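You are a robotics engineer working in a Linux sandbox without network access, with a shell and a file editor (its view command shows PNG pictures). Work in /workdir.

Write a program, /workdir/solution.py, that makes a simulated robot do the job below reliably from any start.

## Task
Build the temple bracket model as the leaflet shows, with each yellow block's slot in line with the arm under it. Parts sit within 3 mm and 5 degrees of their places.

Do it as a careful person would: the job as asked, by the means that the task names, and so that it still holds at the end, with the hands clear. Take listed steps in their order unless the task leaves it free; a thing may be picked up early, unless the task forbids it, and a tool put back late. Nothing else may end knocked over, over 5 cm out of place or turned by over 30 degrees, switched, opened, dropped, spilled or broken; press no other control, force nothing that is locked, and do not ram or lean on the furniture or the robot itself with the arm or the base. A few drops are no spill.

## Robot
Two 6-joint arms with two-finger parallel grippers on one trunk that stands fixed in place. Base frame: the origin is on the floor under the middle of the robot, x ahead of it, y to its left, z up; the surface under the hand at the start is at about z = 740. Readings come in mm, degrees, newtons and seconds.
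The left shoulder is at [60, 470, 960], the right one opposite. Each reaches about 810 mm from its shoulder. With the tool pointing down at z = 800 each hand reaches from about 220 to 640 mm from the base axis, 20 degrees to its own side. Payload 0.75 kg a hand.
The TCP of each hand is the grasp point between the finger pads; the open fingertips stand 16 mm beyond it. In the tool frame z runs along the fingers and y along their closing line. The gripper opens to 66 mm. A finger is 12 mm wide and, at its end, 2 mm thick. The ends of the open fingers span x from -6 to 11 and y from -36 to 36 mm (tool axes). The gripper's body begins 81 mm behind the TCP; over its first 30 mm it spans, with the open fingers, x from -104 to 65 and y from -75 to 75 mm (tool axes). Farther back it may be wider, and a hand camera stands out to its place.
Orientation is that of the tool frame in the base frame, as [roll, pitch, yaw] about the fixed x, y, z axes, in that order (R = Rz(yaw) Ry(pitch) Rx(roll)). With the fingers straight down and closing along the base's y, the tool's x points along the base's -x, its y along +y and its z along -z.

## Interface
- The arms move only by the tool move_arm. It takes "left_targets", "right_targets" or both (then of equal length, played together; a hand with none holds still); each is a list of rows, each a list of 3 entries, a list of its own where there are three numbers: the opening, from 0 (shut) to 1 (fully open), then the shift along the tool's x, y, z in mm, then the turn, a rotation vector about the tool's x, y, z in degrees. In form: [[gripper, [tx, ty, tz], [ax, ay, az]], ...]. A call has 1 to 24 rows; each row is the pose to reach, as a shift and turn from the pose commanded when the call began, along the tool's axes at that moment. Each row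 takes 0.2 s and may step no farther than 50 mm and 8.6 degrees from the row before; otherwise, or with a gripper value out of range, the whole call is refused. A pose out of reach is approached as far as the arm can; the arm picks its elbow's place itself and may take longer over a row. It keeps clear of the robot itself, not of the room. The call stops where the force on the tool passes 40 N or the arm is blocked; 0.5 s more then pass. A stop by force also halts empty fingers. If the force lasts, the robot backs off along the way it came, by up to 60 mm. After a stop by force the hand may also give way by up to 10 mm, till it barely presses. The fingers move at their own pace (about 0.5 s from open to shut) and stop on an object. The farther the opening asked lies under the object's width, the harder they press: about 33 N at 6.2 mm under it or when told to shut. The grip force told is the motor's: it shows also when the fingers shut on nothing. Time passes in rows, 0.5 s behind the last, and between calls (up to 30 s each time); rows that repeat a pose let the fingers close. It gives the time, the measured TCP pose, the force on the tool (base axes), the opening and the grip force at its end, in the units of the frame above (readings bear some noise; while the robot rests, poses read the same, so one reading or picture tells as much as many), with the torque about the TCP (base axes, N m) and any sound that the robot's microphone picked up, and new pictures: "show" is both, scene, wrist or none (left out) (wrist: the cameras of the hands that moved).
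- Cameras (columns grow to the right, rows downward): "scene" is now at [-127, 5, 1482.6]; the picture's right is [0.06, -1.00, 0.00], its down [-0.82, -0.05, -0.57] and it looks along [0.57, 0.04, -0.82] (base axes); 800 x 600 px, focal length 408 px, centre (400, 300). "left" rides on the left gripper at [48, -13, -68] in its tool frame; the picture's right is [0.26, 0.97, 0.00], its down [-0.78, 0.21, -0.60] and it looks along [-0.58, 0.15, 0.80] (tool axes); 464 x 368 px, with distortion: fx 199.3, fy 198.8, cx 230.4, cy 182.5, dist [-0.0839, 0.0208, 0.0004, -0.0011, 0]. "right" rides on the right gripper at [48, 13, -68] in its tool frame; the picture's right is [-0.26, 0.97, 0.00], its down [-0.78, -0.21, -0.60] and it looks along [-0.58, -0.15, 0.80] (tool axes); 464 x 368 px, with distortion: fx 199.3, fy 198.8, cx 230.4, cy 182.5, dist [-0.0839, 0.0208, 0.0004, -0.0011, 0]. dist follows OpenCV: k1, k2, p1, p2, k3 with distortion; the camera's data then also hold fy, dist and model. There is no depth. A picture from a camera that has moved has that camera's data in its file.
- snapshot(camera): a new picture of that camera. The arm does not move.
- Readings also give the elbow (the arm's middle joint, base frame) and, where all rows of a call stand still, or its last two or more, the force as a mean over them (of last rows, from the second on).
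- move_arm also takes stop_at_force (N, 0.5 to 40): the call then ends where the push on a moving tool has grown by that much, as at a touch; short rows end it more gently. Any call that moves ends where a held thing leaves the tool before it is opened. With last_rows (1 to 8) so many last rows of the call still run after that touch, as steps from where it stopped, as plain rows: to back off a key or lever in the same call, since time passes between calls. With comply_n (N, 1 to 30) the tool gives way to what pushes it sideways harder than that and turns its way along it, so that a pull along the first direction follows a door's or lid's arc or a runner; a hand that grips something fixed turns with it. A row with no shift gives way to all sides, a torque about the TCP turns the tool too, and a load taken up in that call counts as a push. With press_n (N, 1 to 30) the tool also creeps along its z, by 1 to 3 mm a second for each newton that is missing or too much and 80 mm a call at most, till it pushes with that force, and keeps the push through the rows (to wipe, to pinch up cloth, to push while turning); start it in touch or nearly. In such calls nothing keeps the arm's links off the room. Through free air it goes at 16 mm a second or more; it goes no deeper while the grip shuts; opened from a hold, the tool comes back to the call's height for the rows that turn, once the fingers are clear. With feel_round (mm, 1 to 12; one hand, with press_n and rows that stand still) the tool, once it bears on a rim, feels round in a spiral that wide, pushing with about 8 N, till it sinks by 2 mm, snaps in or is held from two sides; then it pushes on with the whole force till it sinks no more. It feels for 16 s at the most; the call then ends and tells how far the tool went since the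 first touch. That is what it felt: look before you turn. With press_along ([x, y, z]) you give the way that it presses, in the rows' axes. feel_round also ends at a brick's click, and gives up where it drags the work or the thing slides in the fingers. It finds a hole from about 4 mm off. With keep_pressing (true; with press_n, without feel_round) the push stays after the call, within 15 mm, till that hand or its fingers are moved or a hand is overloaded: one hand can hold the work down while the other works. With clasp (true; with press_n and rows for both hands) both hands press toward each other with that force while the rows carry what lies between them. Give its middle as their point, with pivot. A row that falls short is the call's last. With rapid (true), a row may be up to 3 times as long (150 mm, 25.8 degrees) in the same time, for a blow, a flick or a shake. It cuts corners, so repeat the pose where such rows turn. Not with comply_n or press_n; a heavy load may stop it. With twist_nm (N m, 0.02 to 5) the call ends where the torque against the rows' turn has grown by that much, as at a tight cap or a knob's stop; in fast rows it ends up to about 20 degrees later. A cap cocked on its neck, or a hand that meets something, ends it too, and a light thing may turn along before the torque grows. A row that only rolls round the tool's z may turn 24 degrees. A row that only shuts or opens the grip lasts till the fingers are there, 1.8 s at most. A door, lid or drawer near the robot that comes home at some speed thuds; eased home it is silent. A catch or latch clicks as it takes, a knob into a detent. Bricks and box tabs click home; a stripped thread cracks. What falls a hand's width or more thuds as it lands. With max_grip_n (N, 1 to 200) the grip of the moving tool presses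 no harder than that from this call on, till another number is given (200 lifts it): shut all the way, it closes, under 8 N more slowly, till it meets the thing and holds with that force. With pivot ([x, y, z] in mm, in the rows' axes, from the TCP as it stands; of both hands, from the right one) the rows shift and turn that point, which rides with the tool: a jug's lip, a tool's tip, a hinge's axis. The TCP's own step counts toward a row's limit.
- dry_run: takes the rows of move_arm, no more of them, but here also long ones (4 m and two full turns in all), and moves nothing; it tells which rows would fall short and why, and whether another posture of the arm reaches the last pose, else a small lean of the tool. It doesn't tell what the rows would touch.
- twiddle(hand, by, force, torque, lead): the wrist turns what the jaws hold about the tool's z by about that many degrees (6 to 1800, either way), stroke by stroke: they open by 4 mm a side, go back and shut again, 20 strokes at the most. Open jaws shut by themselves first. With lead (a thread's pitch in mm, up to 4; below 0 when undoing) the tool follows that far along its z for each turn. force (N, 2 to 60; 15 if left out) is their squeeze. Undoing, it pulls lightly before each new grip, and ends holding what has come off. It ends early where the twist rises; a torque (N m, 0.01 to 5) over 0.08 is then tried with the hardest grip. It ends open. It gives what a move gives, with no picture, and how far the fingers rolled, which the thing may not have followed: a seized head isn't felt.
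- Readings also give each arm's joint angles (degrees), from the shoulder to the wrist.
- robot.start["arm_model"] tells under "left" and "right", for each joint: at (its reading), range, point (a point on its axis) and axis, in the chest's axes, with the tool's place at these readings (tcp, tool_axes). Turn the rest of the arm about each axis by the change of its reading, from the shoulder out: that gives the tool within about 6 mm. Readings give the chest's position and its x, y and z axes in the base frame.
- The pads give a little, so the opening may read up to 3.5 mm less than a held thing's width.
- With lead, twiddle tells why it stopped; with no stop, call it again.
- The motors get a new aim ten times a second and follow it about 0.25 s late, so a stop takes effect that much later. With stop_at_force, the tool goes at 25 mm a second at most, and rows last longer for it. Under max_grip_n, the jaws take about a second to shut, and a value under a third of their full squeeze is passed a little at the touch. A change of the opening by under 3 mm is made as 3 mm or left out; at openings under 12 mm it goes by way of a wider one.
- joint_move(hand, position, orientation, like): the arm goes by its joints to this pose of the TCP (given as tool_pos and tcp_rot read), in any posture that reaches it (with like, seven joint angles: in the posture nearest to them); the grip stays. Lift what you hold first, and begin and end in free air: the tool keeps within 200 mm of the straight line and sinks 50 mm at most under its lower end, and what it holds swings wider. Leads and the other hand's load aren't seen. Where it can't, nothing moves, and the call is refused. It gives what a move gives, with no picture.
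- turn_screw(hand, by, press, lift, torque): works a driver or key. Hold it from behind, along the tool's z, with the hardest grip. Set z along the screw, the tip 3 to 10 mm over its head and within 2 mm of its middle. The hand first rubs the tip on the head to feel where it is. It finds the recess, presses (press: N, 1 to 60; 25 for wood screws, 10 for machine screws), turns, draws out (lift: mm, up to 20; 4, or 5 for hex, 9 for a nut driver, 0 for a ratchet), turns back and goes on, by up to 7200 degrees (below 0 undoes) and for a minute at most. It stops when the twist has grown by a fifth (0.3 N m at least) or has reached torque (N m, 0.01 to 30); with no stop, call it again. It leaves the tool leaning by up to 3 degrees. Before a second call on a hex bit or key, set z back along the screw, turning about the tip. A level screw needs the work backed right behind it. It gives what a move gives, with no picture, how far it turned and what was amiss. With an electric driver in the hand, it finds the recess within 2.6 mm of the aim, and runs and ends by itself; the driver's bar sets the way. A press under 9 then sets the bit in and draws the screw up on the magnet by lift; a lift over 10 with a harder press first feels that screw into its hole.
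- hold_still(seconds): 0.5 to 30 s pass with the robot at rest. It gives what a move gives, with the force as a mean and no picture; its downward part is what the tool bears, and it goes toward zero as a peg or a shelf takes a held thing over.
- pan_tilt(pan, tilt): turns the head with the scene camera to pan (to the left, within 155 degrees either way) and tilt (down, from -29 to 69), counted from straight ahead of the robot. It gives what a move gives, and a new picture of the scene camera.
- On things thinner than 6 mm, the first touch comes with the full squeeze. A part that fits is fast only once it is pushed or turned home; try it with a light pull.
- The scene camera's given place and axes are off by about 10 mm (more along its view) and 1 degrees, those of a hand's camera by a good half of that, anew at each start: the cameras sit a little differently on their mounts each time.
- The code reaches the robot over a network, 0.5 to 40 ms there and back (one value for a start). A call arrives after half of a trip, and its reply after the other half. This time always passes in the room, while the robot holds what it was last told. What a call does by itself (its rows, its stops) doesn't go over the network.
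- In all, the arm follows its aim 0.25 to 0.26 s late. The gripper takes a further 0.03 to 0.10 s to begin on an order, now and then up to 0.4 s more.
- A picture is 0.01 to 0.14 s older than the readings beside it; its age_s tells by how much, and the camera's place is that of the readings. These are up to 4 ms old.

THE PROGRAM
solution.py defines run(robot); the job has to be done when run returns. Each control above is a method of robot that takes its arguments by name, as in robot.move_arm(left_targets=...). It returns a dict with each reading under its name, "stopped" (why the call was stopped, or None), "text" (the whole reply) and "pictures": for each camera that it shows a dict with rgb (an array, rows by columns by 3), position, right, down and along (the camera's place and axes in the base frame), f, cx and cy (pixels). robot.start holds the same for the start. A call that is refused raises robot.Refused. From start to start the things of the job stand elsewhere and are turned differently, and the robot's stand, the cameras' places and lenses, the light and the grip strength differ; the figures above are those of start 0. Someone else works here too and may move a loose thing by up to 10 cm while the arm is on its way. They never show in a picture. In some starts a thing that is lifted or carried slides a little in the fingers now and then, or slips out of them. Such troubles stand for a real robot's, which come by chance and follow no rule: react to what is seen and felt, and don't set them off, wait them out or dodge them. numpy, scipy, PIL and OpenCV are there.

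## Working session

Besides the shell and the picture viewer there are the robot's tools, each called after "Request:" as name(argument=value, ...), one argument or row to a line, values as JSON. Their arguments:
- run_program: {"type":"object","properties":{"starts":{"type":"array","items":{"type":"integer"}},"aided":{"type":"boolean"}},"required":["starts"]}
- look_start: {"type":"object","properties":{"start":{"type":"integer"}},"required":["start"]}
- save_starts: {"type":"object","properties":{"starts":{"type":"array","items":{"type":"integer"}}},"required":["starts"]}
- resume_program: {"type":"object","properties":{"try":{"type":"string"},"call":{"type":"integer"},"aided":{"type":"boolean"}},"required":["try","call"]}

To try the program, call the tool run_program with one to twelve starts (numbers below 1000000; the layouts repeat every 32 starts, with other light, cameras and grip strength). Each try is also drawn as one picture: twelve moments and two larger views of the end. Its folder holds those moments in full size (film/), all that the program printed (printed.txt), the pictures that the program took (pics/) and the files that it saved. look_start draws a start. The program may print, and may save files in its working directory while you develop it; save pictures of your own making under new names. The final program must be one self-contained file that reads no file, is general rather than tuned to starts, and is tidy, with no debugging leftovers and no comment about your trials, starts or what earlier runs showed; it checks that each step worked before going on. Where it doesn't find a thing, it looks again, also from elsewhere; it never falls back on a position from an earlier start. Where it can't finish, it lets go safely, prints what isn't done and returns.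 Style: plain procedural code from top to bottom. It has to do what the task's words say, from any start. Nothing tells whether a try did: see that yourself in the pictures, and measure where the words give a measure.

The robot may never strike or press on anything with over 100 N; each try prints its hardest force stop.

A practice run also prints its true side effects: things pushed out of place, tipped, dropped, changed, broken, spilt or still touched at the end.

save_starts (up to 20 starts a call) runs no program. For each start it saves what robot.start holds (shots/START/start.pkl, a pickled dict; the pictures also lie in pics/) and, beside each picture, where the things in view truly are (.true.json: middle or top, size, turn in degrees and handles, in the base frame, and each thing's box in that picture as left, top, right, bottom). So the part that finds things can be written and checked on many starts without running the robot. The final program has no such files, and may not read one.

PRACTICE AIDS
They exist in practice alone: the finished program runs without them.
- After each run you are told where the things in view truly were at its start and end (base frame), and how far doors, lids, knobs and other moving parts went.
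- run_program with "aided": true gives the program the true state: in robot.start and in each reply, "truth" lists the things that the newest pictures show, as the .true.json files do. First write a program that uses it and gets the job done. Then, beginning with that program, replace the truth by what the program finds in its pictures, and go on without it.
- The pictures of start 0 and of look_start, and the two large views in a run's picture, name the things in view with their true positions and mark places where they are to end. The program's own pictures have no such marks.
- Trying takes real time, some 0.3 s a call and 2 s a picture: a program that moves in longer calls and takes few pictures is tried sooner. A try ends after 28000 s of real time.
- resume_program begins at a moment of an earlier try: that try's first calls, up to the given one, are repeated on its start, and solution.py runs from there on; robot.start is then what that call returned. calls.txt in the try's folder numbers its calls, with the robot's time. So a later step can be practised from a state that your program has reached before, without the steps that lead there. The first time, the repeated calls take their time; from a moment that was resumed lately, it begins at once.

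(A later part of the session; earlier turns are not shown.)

```bash
cd /workdir; cat src/p2.py; cat src/p5.py
```

```text
# ---------------------------------------------------------------- moving the hands

ARM_PLAY = np.array([2.5, 1.5, 1.5, 2.5, 2.5, 3, 25, 25, 4])
TOOL_PLAY = np.array([1.5, 1.5, 1.5, 0.6, 0.6, 0.6])
JERK = np.array([0.09, 0.17, 0.2, 0.05, 0.05, 0.25])
FULL_OPENING = 66.0


class Setback(Exception):
    """A step didn't go as planned."""


def read_tool(reply, hand):
    return pose(reply[hand + '_tool_pos'],
                Rotation.from_euler('xyz', reply[hand + '_tcp_rot'], degrees=True).as_matrix())


def enter_hand(hand, start):
    WORLD[hand] = dict(shoulder=np.array([60, 470 if hand == 'left' else -470, 960]), on=None,
                       error=np.zeros(15), offset=np.zeros(15), doubt=np.diag(np.r_[ARM_PLAY, TOOL_PLAY] ** 2),
                       mount=inverse(read_tool(start, hand)) @ given_camera(start['pictures'][hand]),
                       width=start[hand + '_grip_width'], opening=FULL_OPENING, command=None, known=False,
                       lag=np.zeros((2, 6)))
    WORLD[hand]['joints'] = backward(hand, read_tool(start, hand))


def take_readings(reply):
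    """The farther an arm has moved, the less is known of its errors."""
    for hand in HANDS:
        state = WORLD[hand]
        joints = backward(hand, read_tool(reply, hand))
        kept = np.exp(-length(joints - state['joints']) / 25)
        fade = np.r_[np.ones(9), np.full(6, kept)]
        state.update(joints=joints, width=reply[hand + '_grip_width'], error=state['error'] * fade,
                     doubt=state['doubt'] * np.outer(fade, fade)
                     + np.diag((1 - kept ** 2) * np.r_[0.1 * ARM_PLAY[:6], 0, 0, 0, TOOL_PLAY] ** 2))


def between(start, end, shift, turn):
    """Poses on the straight way to `end`, at most `shift` and `turn` apart."""
    step = as_vector(inverse(start) @ end)
    count = int(max(length(step[:3]) / shift, length(step[3:]) / turn)) + 1
    return [start @ as_pose(step * k / count) for k in range(1, count + 1)]


def command_for(hand, joints, way):
    """The command that leaves the joints at these readings, when each turns up (1), down (-1) or not at all (0)."""
    reach = length(forearm_pose(hand, joints)[:2, 3] - WORLD[hand]['shoulder'][:2])
    up, down = WORLD[hand]['lag'] + [(-0.27, reach / 1150, 0.12, -0.1, -0.05, -0.3),
                                     (0.27, reach / 243, 0.95, 0.15, 0.15, 0.25)]
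    return forward(hand, joints - (up + down) / 2 - way * (up - down) / 2)


def renew_command(robot, hand):
    """Rows count from the pose commanded last. Where that isn't known, this commands the present one anew."""
    state = WORLD[hand]
    state['command'] = command_for(hand, state['joints'], 0)
    angles = Rotation.from_matrix(state['command'][:3, :3]).as_euler('xyz', degrees=True)
    try:
        take_readings(robot.joint_move(hand=hand, position=state['command'][:3, 3].tolist(), orientation=angles.tolist()))
    except robot.Refused:
        pass


def follow(robot, hand, route, free=True):
    """Runs an arm through a list of joint readings. In free air, what it falls short by tells its lag."""
    state = WORLD[hand]
    if state['command'] is None:
        renew_command(robot, hand)
    commands, at, way = [state['command']], state['joints'], np.zeros(6)
    for joints in route:
        turns = abs(joints - at) > JERK / 2
        at, way = np.where(turns, joints, at), np.where(turns, np.sign(joints - at), way)
        commands += between(commands[-1], command_for(hand, at, way), 45, 7)
    for k in range(1, len(commands), 16):
        send(robot, hand, commands[k:k + 16])
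    if free and abs(state['joints'] - at).max() > 2:
        state['command'] = None
    elif free:
        state['lag'] += 0.3 * np.array([way > 0, way < 0]) * (state['joints'] - at).clip(-0.6, 0.6)
        state['lag'] = state['lag'].clip(-0.8, 0.8)


def send(robot, hand, commands):
    state = WORLD[hand]
    steps = [as_vector(inverse(state['command']) @ command) for command in commands]
    rows = [[state['opening'] / FULL_OPENING, step[:3].tolist(), step[3:].tolist()] for step in steps]
    reply = robot.move_arm(**{hand + '_targets': rows})
    take_readings(reply)
    state['command'] = None if reply['stopped'] else commands[-1]
    for name in held_by(hand):
        if state['width'] < grip_width(WORLD[name]['kind'], inverse(WORLD[name]['home'])) - 8:
            del WORLD[name]
            raise Setback(f'the {name} has slipped out of the fingers')
    if reply['stopped']:
        raise Setback(f'the {hand} arm was stopped ({reply["stopped"]})')


def set_fingers(robot, hand, opening):
    WORLD[hand]['opening'] = min(opening, FULL_OPENING)
    if WORLD[hand]['command'] is None:
        renew_command(robot, hand)
    send(robot, hand, [WORLD[hand]['command']] * 3)


def glide(robot, hand, T):
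    follow(robot, hand, [joints_for(hand, step) for step in between(pose_of(hand), T, 10, 4)])


def offset_from(T, goal):
    """The shift and the turn that take T to the goal, in the base's axes."""
    return np.r_[goal[:3, 3] - T[:3, 3], as_vector(goal @ inverse(T))[3:]]


def nudge(robot, name, goal, slack, free=True):
    """Makes a small move of a hand or of the part in it. `slack` is the error that is bearable: sideways, in
    height and in angle. Joints start with a jerk, so only those turn whose help is worth it."""
    hand = lineage(name)[-1]
    T, joints, scale = pose_of(name), WORLD[hand]['joints'], np.repeat(slack, (2, 1, 3))
    carried = inverse(pose_of(hand)) @ T
    effect = np.array([offset_from(T, true_tool(hand, joints + 0.1 * unit) @ carried) / 0.1 / scale
                       for unit in np.eye(6)]).T
    wanted = offset_from(T, goal) / scale
    options = []
    for used in itertools.product((0, 1), repeat=6):
        turns = np.linalg.solve((effect * used).T @ (effect * used) + 0.05 * np.eye(6), (effect * used).T @ wanted)
        options.append((((effect @ turns - wanted) ** 2).sum() + ((effect * used * JERK) ** 2).sum(), turns))
    follow(robot, hand, [joints + min(options, key=first)[1]], free)


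def within(T, goal, slack):
    off = offset_from(T, goal)
    return (np.array([length(off[:2]), abs(off[2]), length(off[3:])]) < slack).all()


def settle(robot, name, goal, slack, tries=8):
    """Brings a hand, or the part in it, close to the goal by the arm's readings."""
    hand = lineage(name)[-1]
    if not within(pose_of(name), goal, (8, 10, 5)):
        glide(robot, hand, goal @ inverse(pose_of(name)) @ pose_of(hand))
    for _ in range(tries):
        if within(pose_of(name), goal, slack):
            break
        nudge(robot, name, goal, slack)
    if not within(pose_of(name), goal, np.add(slack, (3, 4, 2))):
        raise Setback(f'the {hand} hand does not get to its place')


def pulled_in(hand, T):
    """T, drawn level toward the shoulder as far as the arm's length asks."""
    wrist = apply(T, (0, 0, -WRIST)) - WORLD[hand]['shoulder'] - WORLD[hand]['error'][6:9]
    excess = max(0, length(wrist[:2]) - np.sqrt(max(590 ** 2 - wrist[2] ** 2, 0)))
    return pose(np.r_[-excess * wrist[:2] / length(wrist[:2]), 0]) @ T


def route_through(hand, stations):
    """Joint readings along the stations, close enough together for the hand to move 25 mm at most."""
    route = [WORLD[hand]['joints']]
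    for station in stations:
        start, end = route[-1], joints_for(hand, station)
        count = int(max(length(end - start) / 6, length(station[:3, 3] - true_tool(hand, start)[:3, 3]) / 22)) + 1
        route += [start + (end - start) * k / count for k in range(1, count + 1)]
    return route[1:]


def surroundings(hand):
    return bodies_of(name for name in things() if name not in held_by(hand)) + hand_bodies(other_hand(hand))


def room_at(hand, T, obstacles):
    """How close the hand and its load would come to the obstacles with the tool at T, up to 30 mm."""
    load = [(WORLD[name]['shape'], T @ WORLD[name]['home']) for name in held_by(hand)]
    return gap(hand_bodies(hand, T, max(WORLD[hand]['width'], WORLD[hand]['opening'])) + load, obstacles, 30)


def ways(hand, start, goal):
    """Lists of stations that lead to the goal: directly, then ever higher, then swerving toward the robot."""
    yield [goal]
    exits, entries = ([[T], [T, T @ pose((0, 0, -70))], [T, pose((-90, 0, 0)) @ T]] for T in (start, goal))
    for swerve, rise, out, back in itertools.product((0, 40, 140), (0, 40, 80, 130, 190, 250), exits, entries):
        level = max(out[-1][2, 3], back[-1][2, 3]) + rise
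        top = [pulled_in(hand, raised(T, level - T[2, 3])) for T in (out[-1], back[-1])]
        if swerve:
            turn = true_tool(hand, (joints_for(hand, top[0]) + joints_for(hand, top[1])) / 2)[:3, :3]
            top.insert(1, pose((top[0][:3, 3] + top[1][:3, 3]) / 2 - (swerve, 0, 0), turn))
        yield out[1:] + top + back[::-1]


def travel(robot, hand, goal):
    """Takes the hand and its load to `goal` by the first way that keeps clear of everything, or by the clearest."""
    start, obstacles = pose_of(hand), surroundings(hand)
    outline = np.vstack([HAND_OUTLINE] + [apply(WORLD[name]['home'], WORLD[name]['shape']['skin']) for name in held_by(hand)])
    ends = [(T[:3, 3], room_at(hand, T, obstacles)) for T in (start, goal)]
    least, best = 0.7, None
    for stations in ways(hand, start, goal):
        if least == 0 or any(strain(hand, station) == np.inf for station in stations[:-1]):
            continue
        route, shortfall = route_through(hand, stations), 0
        for joints in route:
            T = true_tool(hand, joints)
            wanted = min(30, *(room + 0.25 * length(T[:3, 3] - end) - 3 for end, room in ends))
            shortfall = max(shortfall, meets_trunk(hand, joints, outline),
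                            (wanted - room_at(hand, T, obstacles)) / (max(wanted, 0) + 3))
            if shortfall >= least:
                break
        else:
            least, best = shortfall, route
    if best is None:
        raise Setback(f'the {hand} hand has no free way')
    follow(robot, hand, best)


def withdraw(robot, hand):
    """Moves a hand up a little, or back along its fingers where that leaves clearly more room."""
    start, obstacles = pose_of(hand), surroundings(hand)
    up, back = pulled_in(hand, raised(start, 38)), start @ pose((0, 0, -38))
    room = [np.mean([room_at(hand, T, obstacles) for T in between(start, end, 8, 5)]) for end in (up, back)]
    glide(robot, hand, back if room[1] > room[0] + 3 and not held_by(hand) else up)


def park(robot, hand):
    goal = pose((230, WORLD[hand]['shoulder'][1], 1010)) @ DOWN
    if length(pose_of(hand)[:3, 3] - goal[:3, 3]) > 40:
        travel(robot, hand, goal)


# ---------------------------------------------------------------- carrying parts

HAND_PLAY = (1.5, 0.4, 1.5, 1, 3, 1)


def move_in_map(part, on, T, play, name=None):
    """Enters a part anew: at pose T, carried by `on`."""
    kind = WORLD.pop(part)['kind']
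    return add_thing(kind, on, inverse(pose_of(on)) @ T, play, name)


def forget(part):
    """Takes a part out of the map, with all that it carries, unless a hand holds it."""
    if WORLD[part]['on'] not in HANDS:
        for name in [name for name in things() if part in lineage(name)]:
            del WORLD[name]


def tool_for(part, T):
    """The tool's pose that brings a held part to T."""
    return T @ inverse(WORLD[part]['home'])


def see_held(robot, hands, part):
    if not agrees(look(robot, hands), part, 0.45):
        raise Setback(f'the {part} is not seen in the fingers')


def grip(robot, part, hand, grasp, relabelled, away):
    """Closes a hand on a part, coming from the direction `away`. From then on its grasp counts as `relabelled`,
    which is the same grasp on the part turned into itself."""
    def backed(distance):
        return pose(distance * away) @ pose_of(part) @ grasp

    width = grip_width(WORLD[part]['kind'], grasp)
    sunk = (apply(pose_of(part), WORLD[part]['shape']['skin']) @ away).max() - (apply(backed(0), FINGERTIP) @ away).min()
    clear = min(sunk, 36) + 6
    WORLD[hand]['opening'] = min(width + 2 * FINGER_ROOM, FULL_OPENING)
    travel(robot, hand, backed(clear + 25))
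    for distance, slack in ((clear, (1.5, 4, 2)), (1.5, (1.5, 3, 2))):
        if not agrees(look(robot, [hand], part), part, 0.55):
            forget(part)
            raise Setback(f'the {part} is not where it was')
        settle(robot, hand, backed(distance), slack)
    look(robot, [hand])
    settle(robot, hand, backed(0.5), (1.3, 1.7, 1.5))
    set_fingers(robot, hand, 0)
    if not width - 4.5 < WORLD[hand]['width'] < width + 2:
        forget(part)
        raise Setback(f'the fingers did not close on the {part}')
    in_hand = aligned(inverse(pose_of(hand)) @ pose_of(part) @ grasp @ inverse(relabelled), relabelled[None, :3, 1], 1)
    in_hand[1, 3] -= apply(in_hand, relabelled[:3, 3])[1]
    return move_in_map(part, hand, pose_of(hand) @ in_hand, HAND_PLAY)


def open_fingers(robot, hand, width):
    for room in (2, FINGER_ROOM):
        set_fingers(robot, hand, width + 2 * room)


def pick(robot, part, hand, grasp, relabelled):
    park(robot, other_hand(hand))
    part = grip(robot, part, hand, grasp, relabelled, np.array([0, 0, 1]))
    glide(robot, hand, raised(pose_of(hand), 35))
    see_held(robot, [hand], part)
    return part


def hand_over(robot, part, T, grasp, relabelled):
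    """Passes a held part to the other hand, with the part at pose T."""
    giver = WORLD[part]['on']
    width = grip_width(WORLD[part]['kind'], inverse(WORLD[part]['home']))
    travel(robot, giver, tool_for(part, T))
    see_held(robot, [giver], part)
    part = grip(robot, part, other_hand(giver), grasp, relabelled, -(pose_of(part) @ grasp)[:3, 2])
    open_fingers(robot, giver, width)
    glide(robot, giver, pose_of(giver) @ pose((0, 0, -45)))
    park(robot, giver)
    see_held(robot, [other_hand(giver)], part)
    return part


def release(robot, part, on, T, play, name=None):
    """Lets a held part go, which is then at pose T and carried by `on`."""
    hand, width = WORLD[part]['on'], grip_width(WORLD[part]['kind'], inverse(WORLD[part]['home']))
    part = move_in_map(part, on, T, play, name)
    open_fingers(robot, hand, width)
    glide(robot, hand, raised(pose_of(hand), 38))
    return part


def set_down(robot, part, T):
    """Leaves a held part on the table at pose T."""
    hand = WORLD[part]['on']
    travel(robot, hand, raised(tool_for(part, T), 30))
    look(robot, [hand])
    settle(robot, part, raised(T, 6), (3, 3, 2))
    for push in range(5):
        if pose_of(part)[2, 3] < T[2, 3] + 1.5:
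            break
        nudge(robot, part, raised(T, -push), (3, 1, 2), free=False)
    part = release(robot, part, None, levelled(WORLD[part]['kind'], pose_of(part)), table_play(3, 5))
    look(robot, [hand], part)
    return part


def put_away(robot, part):
    """Leaves a held part on a free spot of the table, upright if the grasp allows that."""
    hand, kind, grasp = WORLD[part]['on'], WORLD[part]['kind'], inverse(WORLD[part]['home'])
    obstacles = bodies_besides(part)
    for rest, room, turn in itertools.product(rests(kind), (22, 9), symmetries(kind)):
        tool = levelled(kind, rest @ turn) @ grasp
        if abs(tool[2, 1]) < 0.2 and tool[2, 2] < -0.55:
            lift = max(0, TABLE + 4 - apply(tool, FINGERTIP)[:, 2].min())
            places = [raised(T, lift) for T in free_places(part, rest @ turn, room)]
            places = cheapest([(reach_cost(hand, T @ grasp), T) for T in places], 60)
            places = cheapest([(cost + crowding(hand, T @ grasp, grip_width(kind, grasp), obstacles), T) for cost, T in places], 1)
            if places:
                return set_down(robot, part, places[0][1])
    raise Setback(f'there is no room to put the {part} down')


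def carry(robot, part, moves):
    """Makes the moves. Their hold counts as tried in vain till the part has safely arrived."""
    TRIED.append(manner(*moves[0][1:3]))
    for move, *arguments in moves:
        part = move(robot, part, *arguments)
    if WORLD[part]['on'] is None:
        TRIED.pop()
    return part


def free_hands(robot):
    """Takes both hands clear. What they hold is left on the table."""
    for hand in sorted(HANDS, key=held_by):
        if not held_by(hand) and WORLD[hand]['opening'] == 0:
            set_fingers(robot, hand, WORLD[hand]['width'] + 2 * FINGER_ROOM)
        if room_at(hand, pose_of(hand), surroundings(hand)) < 20:
            withdraw(robot, hand)
        for part in held_by(hand):
            put_away(robot, part)
        park(robot, hand)
```

```bash
cd /workdir; cat src/p6.py; cat dev/mk.sh
```

```text
# ---------------------------------------------------------------- building

SEAT_PLAY = {kind: {'column': (0.3, 0.3, 0.7, 0.4, 0.4, 1.2), 'capital': (0.3, 0.3, 0.7, 0.5, 0.5, 1.5),
                    'block': (0.3, 0.3, 0.3, 0.7, 0.7, 3)}.get(kind, (1.2, 0.4, 0.4, 0.5, 0.6, 0.7)) for kind in PARTS}


def leaflet_steps():
    """Name, kind, carrier, pose on the carrier, and the depth by which the part sinks into its joint."""
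    steps = [('the column', 'column', 'base', pose((0, 0, BASE_TOP - COLUMN_FOOT)), COLUMN_FOOT),
             ('the capital', 'capital', 'the column', pose((0, 0, COLUMN_TOP)), 11)]
    below = None
    for size, half in ARM_HALVES.items():
        for colour, heading in (('blue', 90), ('green', 0)):
            joint = (f'the {below} {colour}', pose((0, 0, 30))) if below else ('the capital', pose((0, 0, 17), (0, 0, heading)))
            steps.append((f'the {size} {colour}', f'{size} {colour}', *joint, 10 if colour == 'green' else 8 if below else 12))
        for end, colour, side in (('far', 'green', 1), ('right', 'blue', -1), ('left', 'blue', 1), ('near', 'green', -1)):
            steps.append((f'the {end} block on the {size} {colour}', 'block', f'the {size} {colour}',
                          pose((side * (half - 12), 0, 20)), 6))
        below = size
    return steps


def steps_left():
    return [step for step in leaflet_steps() if not WORLD.get(step[0], {}).get('seated')]


def misfit(part, seat):
    """How far a part is off its seat: sideways at its joints, in height, and in angle."""
    span = max(0, WORLD[part]['shape']['high'][0] - 30)
    off = inverse(seat) @ pose_of(part)
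    shifts = apply(off, [(span, 0, 0), (-span, 0, 0)]) - [(span, 0, 0), (-span, 0, 0)]
    return abs(shifts[:, :2]).max(), off[2, 3], length(as_vector(off)[3:])


def squared(T):
    """T, turned about the column till its sides run parallel to the base's."""
    base = pose_of('base')
    on_base = inverse(base) @ T
    return base @ yawed(45 - (np.degrees(np.arctan2(on_base[1, 0], on_base[0, 0])) + 45) % 90) @ on_base


def watch(robot, part, seat):
    """Brings the free hand to where its camera shows an arm's seat from the side, since the hand that holds
    the arm sees only along it. Gives the hands to look with."""
    hand = WORLD[part]['on']
    if WORLD[part]['shape']['colour'] in ('blue', 'green'):
        busy = [body for height in (0, 45, 80) for body in hand_bodies(hand, raised(tool_for(part, seat), height), 30)]
        for helper, T in viewpoints([other_hand(hand)], apply(seat, (0, 0, 18)), 120, (55, 45, 65), busy):
            if abs(T[:3, 1] @ seat[:3, 0]) > 0.7:
                WORLD[helper]['opening'] = FULL_OPENING
                travel(robot, helper, T)
                return [hand, helper] if agrees(look(robot, [helper]), part, 0.5) else [hand]
    return [hand]


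def insert(robot, part, carrier, home, depth):
    """Lines a held part up over its joint and lowers it in, looking after each move. Gives the hands that looked.

    The model gives way to a push of a newton, so the hand goes only a little beyond where the part stops. A part
    that stops on the chamfers of its joint slides home when it is let go; only a green arm would tip off them.
    The joints have play, so a part that has entered is used to turn the model square.
    """
    green = WORLD[part]['shape']['colour'] == 'green'
    hover = 24 if green else depth + 4
    tilt = 0.45 + 40 / WORLD[part]['shape']['radius']
    travel(robot, WORLD[part]['on'], raised(tool_for(part, pose_of(carrier) @ home), hover + 18))
    see_held(robot, [WORLD[part]['on']], part)
    hands = watch(robot, part, pose_of(carrier) @ home)
    rest, before, stalls, corrections = None, np.inf, 0, 0
    for _ in range(36):
        seat = pose_of(carrier) @ home
        side, height, angle = misfit(part, seat)
        rest = seat if rest is None or height > depth + 1.5 else rest
        level = pose_of(part)[2, 3] - rest[2, 3]
        stalls = stalls + 1 if height > before - 1 else 0
        blocked = stalls >= 2 or height - level > 2.5
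        entered = height < depth - 2.5
        if height < 2.5 or blocked and entered:
            if corrections == 4 or misfit(part, squared(rest))[0] < 0.9:
                return hands
            corrections += 1
            nudge(robot, part, raised(squared(rest), max(level, 1)), (0.5, 2, tilt / 2), free=False)
        elif blocked and not green and side < 1.4 and height < depth - 0.3:
            return hands
        elif not blocked and entered:
            nudge(robot, part, raised(squared(rest), max(0.5, level - 7)), (0.7, 1.5, tilt), free=False)
            before = height
        elif not blocked and side < (1.5 if height < depth + 1 else 1) and angle < 1.5 * tilt and height < hover + 4:
            nudge(robot, part, raised(rest, max(depth - 4, level - 9)), (0.7, 1.5, tilt), free=False)
            before = height
        else:
            settle(robot, part, raised(rest, hover if height > hover - 6 else depth + 4), (0.7, 2.5, tilt))
            before = np.inf
        see_held(robot, hands, part)
    raise Setback(f'the {part} does not go into its joint')


def seated(robot, hands, name):
    """Whether a part that was just let go sits in its place. If not, the map shows it as it lies."""
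    thing = WORLD[name]
    play, thing['doubt'] = thing['doubt'], np.diag(np.square([3, 3, 4, 8, 8, 8.0]))
    found = agrees(look(robot, hands, name), name)
    for attempt in range(3):
        side, height, angle = misfit(name, pose_of(thing['on']) @ thing['home'])
        if found and side < 1.8 and abs(height) < 2.5 and angle < 4:
            thing.update(doubt=play, seated=True)
            return True
        if attempt == 2 or found and (attempt or len(hands) == 2):
            break
        picture = view(robot, HANDS, apply(pose_of(name), thing['shape']['middle']), attempt)
        found = picture and agrees(explain([picture], name), name)
    if not found:
        forget(name)
        raise Setback(f'{name} is not seen in its place')
    return False


def make_room(robot):
    """Moves the parts that the growing model would hem in to open spots, as soon as there are any."""
    for part in loose_parts():
        kind = WORLD[part]['kind']
        due = [step for step in steps_left() if step[1] == kind]
        if due and kind != steps_left()[0][1] and is_upright(pose_of(part)) and hemmed_in(part, due[0]):
            picks = cheapest(holds(kind, pose_of(part), bodies_besides(part)), 3)
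            later = [(0, hand, cheapest(upright_styles(kind), 1)[0][1]) for hand in HANDS]
            for cost, moves in plan_relay(part, picks, later, 22, model_before(due[-1])):
                if cost < picks[0][0] + 1.5:
                    carry(robot, part, moves)


def build_step(robot, name, kind, carrier, home, depth):
    candidates = [name] if name in WORLD else sorted(
        (n for n in things() if WORLD[n]['kind'] == kind and 'base' not in lineage(n)),
        key=lambda n: (not hemmed_in(n, leaflet_steps()[-1]), length(pose_of(n)[:2, 3] - pose_of('base')[:2, 3])))
    if not candidates:
        raise Setback(f'no {kind} was found')
    for _ in range(6):
        part = carry(robot, *plan(candidates, pose_of(carrier) @ home))
        if WORLD[part]['on'] in HANDS:
            hands = insert(robot, part, carrier, home, depth)
            part = release(robot, part, carrier, pose_of(carrier) @ home, SEAT_PLAY[kind], name)
            if seated(robot, hands, name):
                TRIED.clear()
                return
        candidates = [part]
    raise Setback(f'{name} does not stay in its place')


def run(robot):
    WORLD.clear()
    for hand in HANDS:
        enter_hand(hand, robot.start)
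    add_thing('table', None, pose((0, 0, TABLE)), np.zeros(6), 'table')
    for _ in range(10):
        try:
            free_hands(robot)
            if 'base' not in WORLD:
                find_fixtures(robot)
            for hand in HANDS:
                if not WORLD[hand]['known']:
                    find_bearings(robot, hand)
            find_parts(robot)
            for step in steps_left():
                make_room(robot)
                build_step(robot, *step)
            break
        except (Setback, robot.Refused) as setback:
            print(f'{setback}; looking again')
    free_hands(robot)
#!/bin/bash
cd /workdir; cat src/p*.py > solution.py
[ "$1" != final ] && cat dev/wrap.py >> solution.py
[ -n "$2" ] && echo "$2" >> solution.py
python3 -c "exec(open('solution.py').read())" && wc -l solution.py
```

```bash
cd /workdir; cat src/p1.py
```

```text
# ---------------------------------------------------------------- pictures

COLOURS = ['yellow', 'orange', 'red', 'green', 'blue', 'grey', 'dark', None]
GLARE = 0.15  # what an edge counts for when gloss hides its colour


def given_camera(picture):
    axes = Rotation.from_matrix(np.c_[picture['right'], picture['down'], picture['along']]).as_matrix()
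    return pose(picture['position'], axes)


def camera_of(picture):
    hand = picture['camera']
    return pose_of(hand) @ WORLD[hand]['mount'] if hand in HANDS else given_camera(picture)


def project(picture, points):
    """Pixels of points given in the camera's frame."""
    x, y = (points[..., k] / np.maximum(points[..., 2], 1) for k in (0, 1))
    k1, k2, p1, p2 = picture['dist'][:4]
    r = np.minimum(x * x + y * y, 3)
    scale = 1 + k1 * r + k2 * r * r
    return np.stack([(x * scale + 2 * p1 * x * y + p2 * (r + 2 * x * x)) * picture['f'] + picture['cx'],
                     (y * scale + 2 * p2 * x * y + p1 * (r + 2 * y * y)) * picture['fy'] + picture['cy']], -1)


def rays(picture, pixels):
    matrix = np.array([[picture['f'], 0, picture['cx']], [0, picture['fy'], picture['cy']], [0, 0, 1]], float)
    flat = cv2.undistortPoints(np.array(pixels, float).reshape(-1, 1, 2), matrix, np.array(picture['dist']))[:, 0]
    return np.c_[flat, np.ones(len(flat))]


def on_level(picture, pixel, z):
    """The point at height z that a pixel shows."""
    camera = camera_of(picture)
    ray = camera[:3, :3] @ rays(picture, [pixel])[0]
    return camera[:3, 3] + ray * (z - camera[2, 3]) / min(ray[2], -1e-3)


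def sample(image, pixels):
    return cv2.remap(image, pixels[..., 0].astype('f4'), pixels[..., 1].astype('f4'), cv2.INTER_LINEAR,
                     borderMode=cv2.BORDER_REPLICATE)


def prepared(picture, camera):
    """Adds to a picture how well each pixel matches each of the COLOURS, from 0 to 1."""
    def above(value, limit, width=0.08):
        return np.clip((value - limit) / width + 0.5, 0, 1)

    image = picture['rgb'].astype('f4')
    r, g, b = cv2.split(cv2.GaussianBlur(image, (0, 0), 0.7))
    bright = np.maximum(np.maximum(r, g), b) + 10
    red, warm = (r - g) / bright, (g - b) / bright
    matches = [above(warm, 0.40) * above(red, -0.05) * above(-red, -0.36),
               above(red, 0.32) * above(warm, 0.12) * above(-warm, -0.46),
               above(red, 0.16) * above(np.minimum(0.4 * red, 0.15) - warm, 0),
               above(-red, 0.09) * above(warm, 0.02),
               above(-warm, 0.13),
               above(-red - warm, -0.24) * above(red, -0.12) * above(warm, -0.13),
               above(-bright / np.median(bright[:130]), -0.62, 0.15),
               np.zeros_like(bright)]
    return {'fy': picture['f'], 'dist': np.zeros(5), **picture, 'camera': camera, 'image': image,
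            'matches': np.array(matches, 'f4')}


def snapshot(robot, camera):
    return prepared(robot.snapshot(camera=camera)['pictures'][camera], camera)


def seen_bodies(picture, leading=()):
    """All bodies in the camera's frame, those of the named things first."""
    names = list(leading) + [name for name in things() if name not in leading]
    bodies = bodies_of(names)
    for hand in HANDS:
        if hand != picture['camera']:
            bodies += hand_bodies(hand)
        elif 'fingertips' not in names:
            bodies += hand_bodies(hand)[:2]
    to_camera = inverse(camera_of(picture))
    return [(shape, to_camera @ T) for shape, T in bodies]


def cast(bodies, directions):
    """Depth, body number and face normal of what each ray meets first."""
    depth, who = np.full(len(directions), 1e4), np.full(len(directions), -1)
    normal = np.zeros((len(directions), 3))
    unit = directions / length(directions)[:, None]
    for number, (shape, T) in enumerate(bodies):
        middle = apply(T, shape['middle'])
        beside = middle @ middle - shape['radius'] ** 2
        near = np.nonzero(unit @ middle > np.sqrt(beside))[0] if beside > 0 else np.arange(len(unit))
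        origin, local = inverse(T)[:3, 3], T[:3, :3].T @ directions[near].T + 1e-9
        low, high = (shape['low'] - origin)[:, None] / local, (shape['high'] - origin)[:, None] / local
        inside = np.minimum(low, high).max(0) < np.maximum(low, high).min(0)
        near, local = near[inside], local[:, inside]
        for faces in shape['planes'] if len(near) else ():
            rate = faces[:, :3] @ local
            meets = -(faces[:, :3] @ origin + faces[:, 3])[:, None] / rate
            entries = np.where(rate < 0, meets, -1e9)
            entry = entries.max(0)
            hit = (entry < np.where(rate > 0, meets, 1e9).min(0)) & (entry > 1) & (entry < depth[near])
            depth[near[hit]], who[near[hit]] = entry[hit], number
            normal[near[hit]] = faces[entries[:, hit].argmax(0), :3] @ T[:3, :3].T
    return depth, who, normal


def silhouette(picture, shape, T):
    """A mask of the shape at pose T in the camera's frame."""
    mask = np.zeros(picture['image'].shape[:2], 'u1')
    for piece in shape['pieces']:
        outline = cv2.convexHull(project(picture, apply(T, piece)).clip(-4000, 4000).astype('f4'))
        cv2.fillConvexPoly(mask, (outline * 16).astype('i4'), 1, shift=4)
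    return mask


def visible_edges(picture, bodies, count):
    """Points on the edges of the first `count` bodies that the picture should show, with the colours beside them.

    An edge that runs close to another one is trusted less.
    """
    rows, columns = picture['image'].shape[:2]
    samples = []
    for number, (shape, T) in enumerate(bodies[:count]):
        facing = (shape['normals'] * (inverse(T)[:3, 3] - shape['points'])[:, None]).sum(2) > 0
        sharp = shape['normals'].prod(1).sum(1) < 0.9
        points, along = apply(T, shape['points']), shape['along'] @ T[:3, :3].T
        depth = np.maximum(points[:, 2:], 1)
        tangent = (along - points / depth * along[:, 2:])[:, :2]
        u, v = project(picture, points).T
        keep = (((facing[:, 0] != facing[:, 1]) | (sharp & facing[:, 0]))
                & (shape['rank'] * depth[:, 0] < 100 * length(tangent)) & (depth[:, 0] > 20)
                & (u > 3) & (u < columns - 4) & (v > 3) & (v < rows - 4))
        samples.append(np.c_[points, along, tangent, np.full(len(points), number)][keep])
    points, along, tangent, owner = np.split(np.vstack(samples), (3, 6, 8), 1)
    owner = owner[:, 0].astype(int)
    across = np.c_[-tangent[:, 1], tangent[:, 0], 0 * owner] / length(tangent)[:, None] / picture['f']
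    beside = np.vstack([points / points[:, 2:] + pixels * across for pixels in (-0.03, 0.03, -2.2, 2.2)])
    depth, who, normal = (a.reshape((4, len(points)) + a.shape[1:]) for a in cast(bodies, beside))
    behind = depth[:2] - points[:, 2]
    real = ((behind.min(0) > -0.4) & ((abs(behind) < 0.6) & (who[:2] == owner)).any(0)
            & ((who[0] != who[1]) | ((normal[0] * normal[1]).sum(1) < 0.9) | (behind.max(0) > 2)))
    colour = np.array([COLOURS.index(shape['colour']) for shape, _ in bodies] + [len(COLOURS) - 1])[who]
    outline = (colour[0] != colour[1]) & (colour[2:] == colour[:2]).all(0)
    plain = ((who[2:] == who[:2]) & (((normal[2:] * normal[:2]).sum(2) > 0.9) | (who[:2] < 0))).all(0)
    keep = real & (outline | plain)
    return points[keep], along[keep], owner[keep], colour[:2, keep], outline[keep], np.where(plain, 1, 0.2)[keep]


def find_edges(picture, pixels, across, colour, outline, reach):
    """How far across each expected edge the picture has one, how clear that is, and how well its colours fit."""
    steps = np.arange(-reach - 3, reach + 3.01, 0.5)
    line = pixels[:, None] + steps[None, :, None] * across[:, None]
    sideways = across[:, None, ::-1] * (1, -1)
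    profile = sum(sample(picture['image'], line + k * sideways) for k in (-1.3, 0, 1.3)) / 3
    slope = length(profile[:, 7:-5] - profile[:, 5:-7] + profile[:, 8:-4] - profile[:, 4:-8]) / 2
    steps = steps[6:-6]
    match = np.zeros((2,) + line.shape[:2], 'f4')
    for side in (0, 1):
        for number in np.unique(colour[side]):
            match[side, colour[side] == number] = sample(picture['matches'][number], line[colour[side] == number])
    before, after = match[:, :, 2:-10], match[:, :, 10:-2]
    unknown = (colour == len(COLOURS) - 1)[:, :, None]
    border = (np.where(unknown[0], 1, before[0] * (1 - 0.8 * after[0]))
              * np.where(unknown[1], 1, after[1] * (1 - 0.8 * before[1])))
    fitting = np.where(outline[:, None], border, before[0] * after[1])
    peak = np.pad((slope[:, 1:-1] >= slope[:, 2:]) & (slope[:, 1:-1] > slope[:, :-2]), ((0, 0), (1, 1)))
    score = peak * (GLARE + fitting) * slope / (slope + 25) * np.exp(-0.7 * (steps / reach) ** 2)
    each, best = np.arange(len(pixels)), score.argmax(1).clip(1, len(steps) - 2)
    a, b, c = (slope[each, best + k] for k in (-1, 0, 1))
    offset = steps[best] + np.clip(0.25 * (a - c) / np.minimum(a - 2 * b + c, -1e-6), -0.3, 0.3)
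    return offset, (score.max(1) > 0) * b * b / (b * b + 14 ** 2), fitting[each, best]


def coarse_shift(picture, names, step=3):
    """By how many pixels the named things have to slide to cover their colours best."""
    rows, columns = picture['image'].shape[:2]
    grid = np.stack(np.meshgrid(np.arange(0, columns, step), np.arange(0, rows, step)), -1)
    bodies = seen_bodies(picture, names)
    directions = rays(picture, grid)
    who = cast(bodies[:len(names)], directions)[1].reshape(grid.shape[:2])
    fingers = [body for body in bodies if body[0] is SHAPES['finger +'] or body[0] is SHAPES['finger -']]
    hidden = cast(fingers, directions)[1].reshape(grid.shape[:2]) >= 0
    margin = (36 if WORLD[picture['camera']]['known'] else 75) // step
    total = -0.1 * (who >= 0).sum() * (np.mgrid[-margin:margin + 1, -margin:margin + 1] ** 2).sum(0) / margin ** 2
    for colour in {shape['colour'] for shape, _ in bodies[:len(names)]}:
        mask = np.isin(who, [k for k in range(len(names)) if bodies[k][0]['colour'] == colour]).astype('f4')
        match = np.where(hidden, 0.4, picture['matches'][COLOURS.index(colour)][::step, ::step]).astype('f4')
        total += cv2.matchTemplate(np.pad(match, margin, constant_values=0.4),
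                                   1.6 * mask - 0.6 * cv2.dilate(mask, np.ones((5, 5))), cv2.TM_CCORR)
    return step * (np.array(np.unravel_index(total.argmax(), total.shape))[::-1] - margin)


def likeliest_slip(picture, name):
    """The pose at which a part's edges meet most of the picture's, when it slides along the pads or the level."""
    shape, T = WORLD[name]['shape'], pose_of(name)
    points, along, *_, trust = visible_edges(picture, seen_bodies(picture, [name]), 1)
    if not len(points):
        return T
    to_right, to_bottom = np.gradient(cv2.GaussianBlur(picture['image'], (0, 0), 0.8), axis=(1, 0))
    coloured = GLARE + cv2.dilate(picture['matches'][COLOURS.index(shape['colour'])], np.ones((7, 7)))
    slopes = [length(to_bottom * np.cos(a) - to_right * np.sin(a)) for a in np.arange(8) * np.pi / 8]
    edges = np.pad([cv2.GaussianBlur(coloured * s / (s + 5), (0, 0), 1.3) for s in slopes], ((0, 0), (1, 1), (1, 1)))
    tangent = project(picture, points + 0.05 * along) - project(picture, points)
    direction = np.round(np.arctan2(tangent[:, 1], tangent[:, 0]) * 8 / np.pi).astype(int) % 8
    carrier = WORLD[name]['on']
    plane = pose_of(carrier) @ pose(turn=(90, 0, 0)) if carrier in HANDS else pose(T[:3, 3])
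    to_camera = inverse(camera_of(picture)) @ plane
    points = apply(inverse(to_camera), points)
    shifts = np.array([(x, y, 0) for x, y in itertools.product(np.arange(-9, 9.1, 0.75), repeat=2)])
    options = []
    for turn in np.arange(-8, 9) * (1.5 if carrier in HANDS or shape['radius'] < 50 else 0.6):
        slipped = apply(to_camera, apply(yawed(turn), points) + shifts[:, None])
        u, v = (project(picture, slipped.astype('f4')) + 1.5).astype(int).clip(0, np.array(edges.shape[:0:-1]) - 1).T
        score = trust @ edges[direction[:, None], v, u] * (1 - length(shifts) / 400 - abs(turn) / 400)
        options.append((score.max(), pose(shifts[score.argmax()], (0, 0, turn))))
    return plane @ max(options, key=first)[1] @ inverse(plane) @ T


# ---------------------------------------------------------------- fitting the map to pictures

def edge_terms(picture, names, reach, slid):
    """For each named thing: how its edges' pixels follow its motion, how far they are off, and their weights."""
    points, along, owner, colour, outline, trust = visible_edges(picture, seen_bodies(picture, names), len(names))
    if not len(points):
        return []
    pixels = project(picture, points)
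    tangent = project(picture, points + 0.05 * along) - pixels
    across = tangent[:, ::-1] * (-1, 1) / length(tangent)[:, None]
    if slid:
        offset = np.isin(owner, [names.index(name) for name in slid]) * (across @ coarse_shift(picture, slid))
        clear = fitting = np.isin(owner, [names.index(name) for name in slid]) * 1.0
    else:
        offset, clear, fitting = find_edges(picture, pixels, across, colour, outline, reach)
    camera = camera_of(picture)
    rate = np.stack([((project(picture, points + 0.02 * axis) - pixels) * across).sum(1) / 0.02
                     for axis in np.eye(3)], 1) @ camera[:3, :3].T
    rate = np.c_[rate, np.radians(np.cross(apply(camera, points), rate))]
    weight = clear * np.maximum(fitting, GLARE) * (trust if reach <= 3 else outline)
    counts = outline * trust * np.array([np.ones(len(clear)), np.maximum(clear * fitting > 0.08, 0.7 * (clear > 0.35))])
    return [(name, picture['camera'], rate[mine], offset[mine], weight[mine], counts[:, mine])
            for name, mine in zip(names, owner == np.arange(len(names))[:, None]) if mine.any()]


def adjust(pictures, names, reaches, slid=(), still=False):
    """Shifts the named things, what carries them and the hands till their edges lie on those in the pictures.

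    With `slid`, the first round slides those things onto their colours; with `still`, only the named things
    move. It returns for each thing how many outline points were expected, which share of them was found and
    the weight of all edges that agree, and for each hand the doubt that is left.
    """
    nodes = names if still else list(dict.fromkeys(
        n for name in [picture['camera'] for picture in pictures] + names for n in lineage(name)))
    sizes = [len(WORLD[name]['offset']) for name in nodes]
    span = {name: slice(end - size, end) for name, size, end in zip(nodes, sizes, np.cumsum(sizes))}
    motion = {name: np.zeros((6, sum(sizes))) for name in nodes + list(HANDS)}
    for name, size in zip(nodes, sizes):
        back = inverse(pose_of(name))
        own = np.array([as_vector(pose_of(name, 0.01 * unit) @ back) / 0.01 for unit in np.eye(size)]).T
        for rider in nodes:
            if name in lineage(rider):
                motion[rider][:, span[name]] = own
    prior = block_diag(*[np.linalg.inv(WORLD[name]['doubt']) for name in nodes])
    for reach in reaches:
        terms = [term for picture in pictures for term in edge_terms(picture, names, reach, slid)]
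        offsets = np.concatenate([WORLD[name]['offset'] for name in nodes])
        step = np.zeros(len(offsets))
        for narrowing in (3, 4.5, 6, 7.5):
            scale = max(0.4, reach / narrowing)
            stiffness, pull = prior.copy(), -prior @ offsets
            for name, camera, rate, offset, weight, _ in terms:
                A = motion[name] - motion[camera]
                miss = 0 if slid else offset - rate @ (A @ step)
                weighted = rate.T * (0.2 * weight / scale ** 2 / (1 + (miss / scale) ** 2) ** 1.5)
                stiffness += A.T @ (weighted @ rate) @ A
                pull += A.T @ (weighted @ offset)
            step = np.linalg.solve(stiffness, pull)
        for name in nodes:
            WORLD[name]['offset'] = WORLD[name]['offset'] + step[span[name]]
        slid = ()
    tally = {name: np.zeros(3) for name in names}
    for name, camera, rate, offset, weight, (expected, found) in terms:
        close = abs(offset - rate @ ((motion[name] - motion[camera]) @ step)) < 0.9
        tally[name] += expected.sum(), found[close].sum(), weight[close].sum()
    doubt = np.linalg.inv(stiffness)
    return ({name: dict(expected=n, share=found / max(n, 1), support=total) for name, (n, found, total) in tally.items()},
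            {name: doubt[span[name], span[name]] for name in nodes if name in HANDS})


def offsets_now():
    return {name: thing['offset'].copy() for name, thing in WORLD.items()}


def restore(offsets):
    for name in offsets.keys() & WORLD.keys():
        WORLD[name]['offset'] = offsets[name].copy()


def in_view(pictures):
    """The coloured things whose middle is near enough to one of the cameras and in front of it."""
    cameras = [inverse(camera_of(picture)) for picture in pictures]
    names = []
    for name in things():
        shape = WORLD[name]['shape']
        middles = [apply(camera @ pose_of(name), shape['middle']) for camera in cameras]
        if shape['colour'] and any(length(m) < 450 and m[2] + shape['radius'] > 0.55 * length(m) for m in middles):
            names.append(name)
    return names


def agrees(report, name, share=0.6):
    return name in report and report[name]['expected'] >= 12 and report[name]['share'] >= share


def track(picture, name):
    """Fits one part alone, from where it is thought to be and from where it may have slipped to."""
    thing = WORLD[name]
    slipped = as_vector(inverse(pose_of(thing['on']) @ thing['home']) @ likeliest_slip(picture, name))
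    fits = [(0, thing['offset'])]
    for bonus, offset in ((1.02, thing['offset']), (1, slipped)):
        thing['offset'] = offset
        report = adjust([picture], [name], (3, 3, 2), still=True)[0][name]
        fits.append((bonus * report['support'] * (report['share'] > 0.45), thing['offset']))
    thing['offset'] = max(fits, key=first)[1]
    if thing['on'] is None or thing['on'] in HANDS:
        accept_offset(name)


def accept_offset(name):
    """A loose or held part is from now on expected where it was fitted."""
    thing = WORLD[name]
    thing.update(home=thing['home'] @ as_pose(thing['offset']), offset=np.zeros(6))
    if thing['on'] is None:
        thing['home'] = levelled(thing['kind'], thing['home'])


def explain(pictures, suspect=None):
    """Fits all that is in view. Where things don't agree with the pictures, it searches wider."""
    names = in_view(pictures)
    if not names:
        return {}
    carried = [name for name in names if WORLD[name]['on'] == pictures[0]['camera']]
    loose = [name for name in names if name in loose_parts()]
    for name in carried:
        track(pictures[0], name)
    kept = offsets_now()
    report, doubts = adjust(pictures, names, (9, 5, 3, 2))
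    for group in ([name for name in names if name not in carried], [suspect] * (suspect in names)):
        if sum((report[name]['share'] - 0.7) * report[name]['expected'] for name in group) < 0:
            narrow = offsets_now()
            restore({name: kept[name] for name in group})
            second = adjust(pictures, names, (6, 12, 8, 5, 3, 2), group)
            if sum(r['support'] for r in second[0].values()) > 3 + sum(r['support'] for r in report.values()):
                report, doubts = second
            else:
                restore(narrow)
    strays = [name for name in names if name == suspect
              or name in loose and report[name]['expected'] > 40 and report[name]['share'] < 0.7]
    for name in strays:
        track(pictures[0], name)
    if strays:
        report, doubts = adjust(pictures, names, (3, 2))
    if not any(agrees(report, name) for name in names if name not in carried):
        restore({name: offset for name, offset in kept.items() if name not in carried})
        doubts = {}
    for hand, doubt in doubts.items():
        state = WORLD[hand]
        state.update(error=state['error'] + state['offset'], offset=np.zeros(15),
                     doubt=doubt + np.diag(np.r_[np.zeros(9), 0.1 * TOOL_PLAY ** 2]))
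    for name in carried + loose:
        WORLD[name]['offset'] = WORLD[name]['offset'] * (report[name]['share'] > 0.5)
        accept_offset(name)
    return report


def look(robot, hands, suspect=None):
    return explain([snapshot(robot, hand) for hand in hands], suspect)
```

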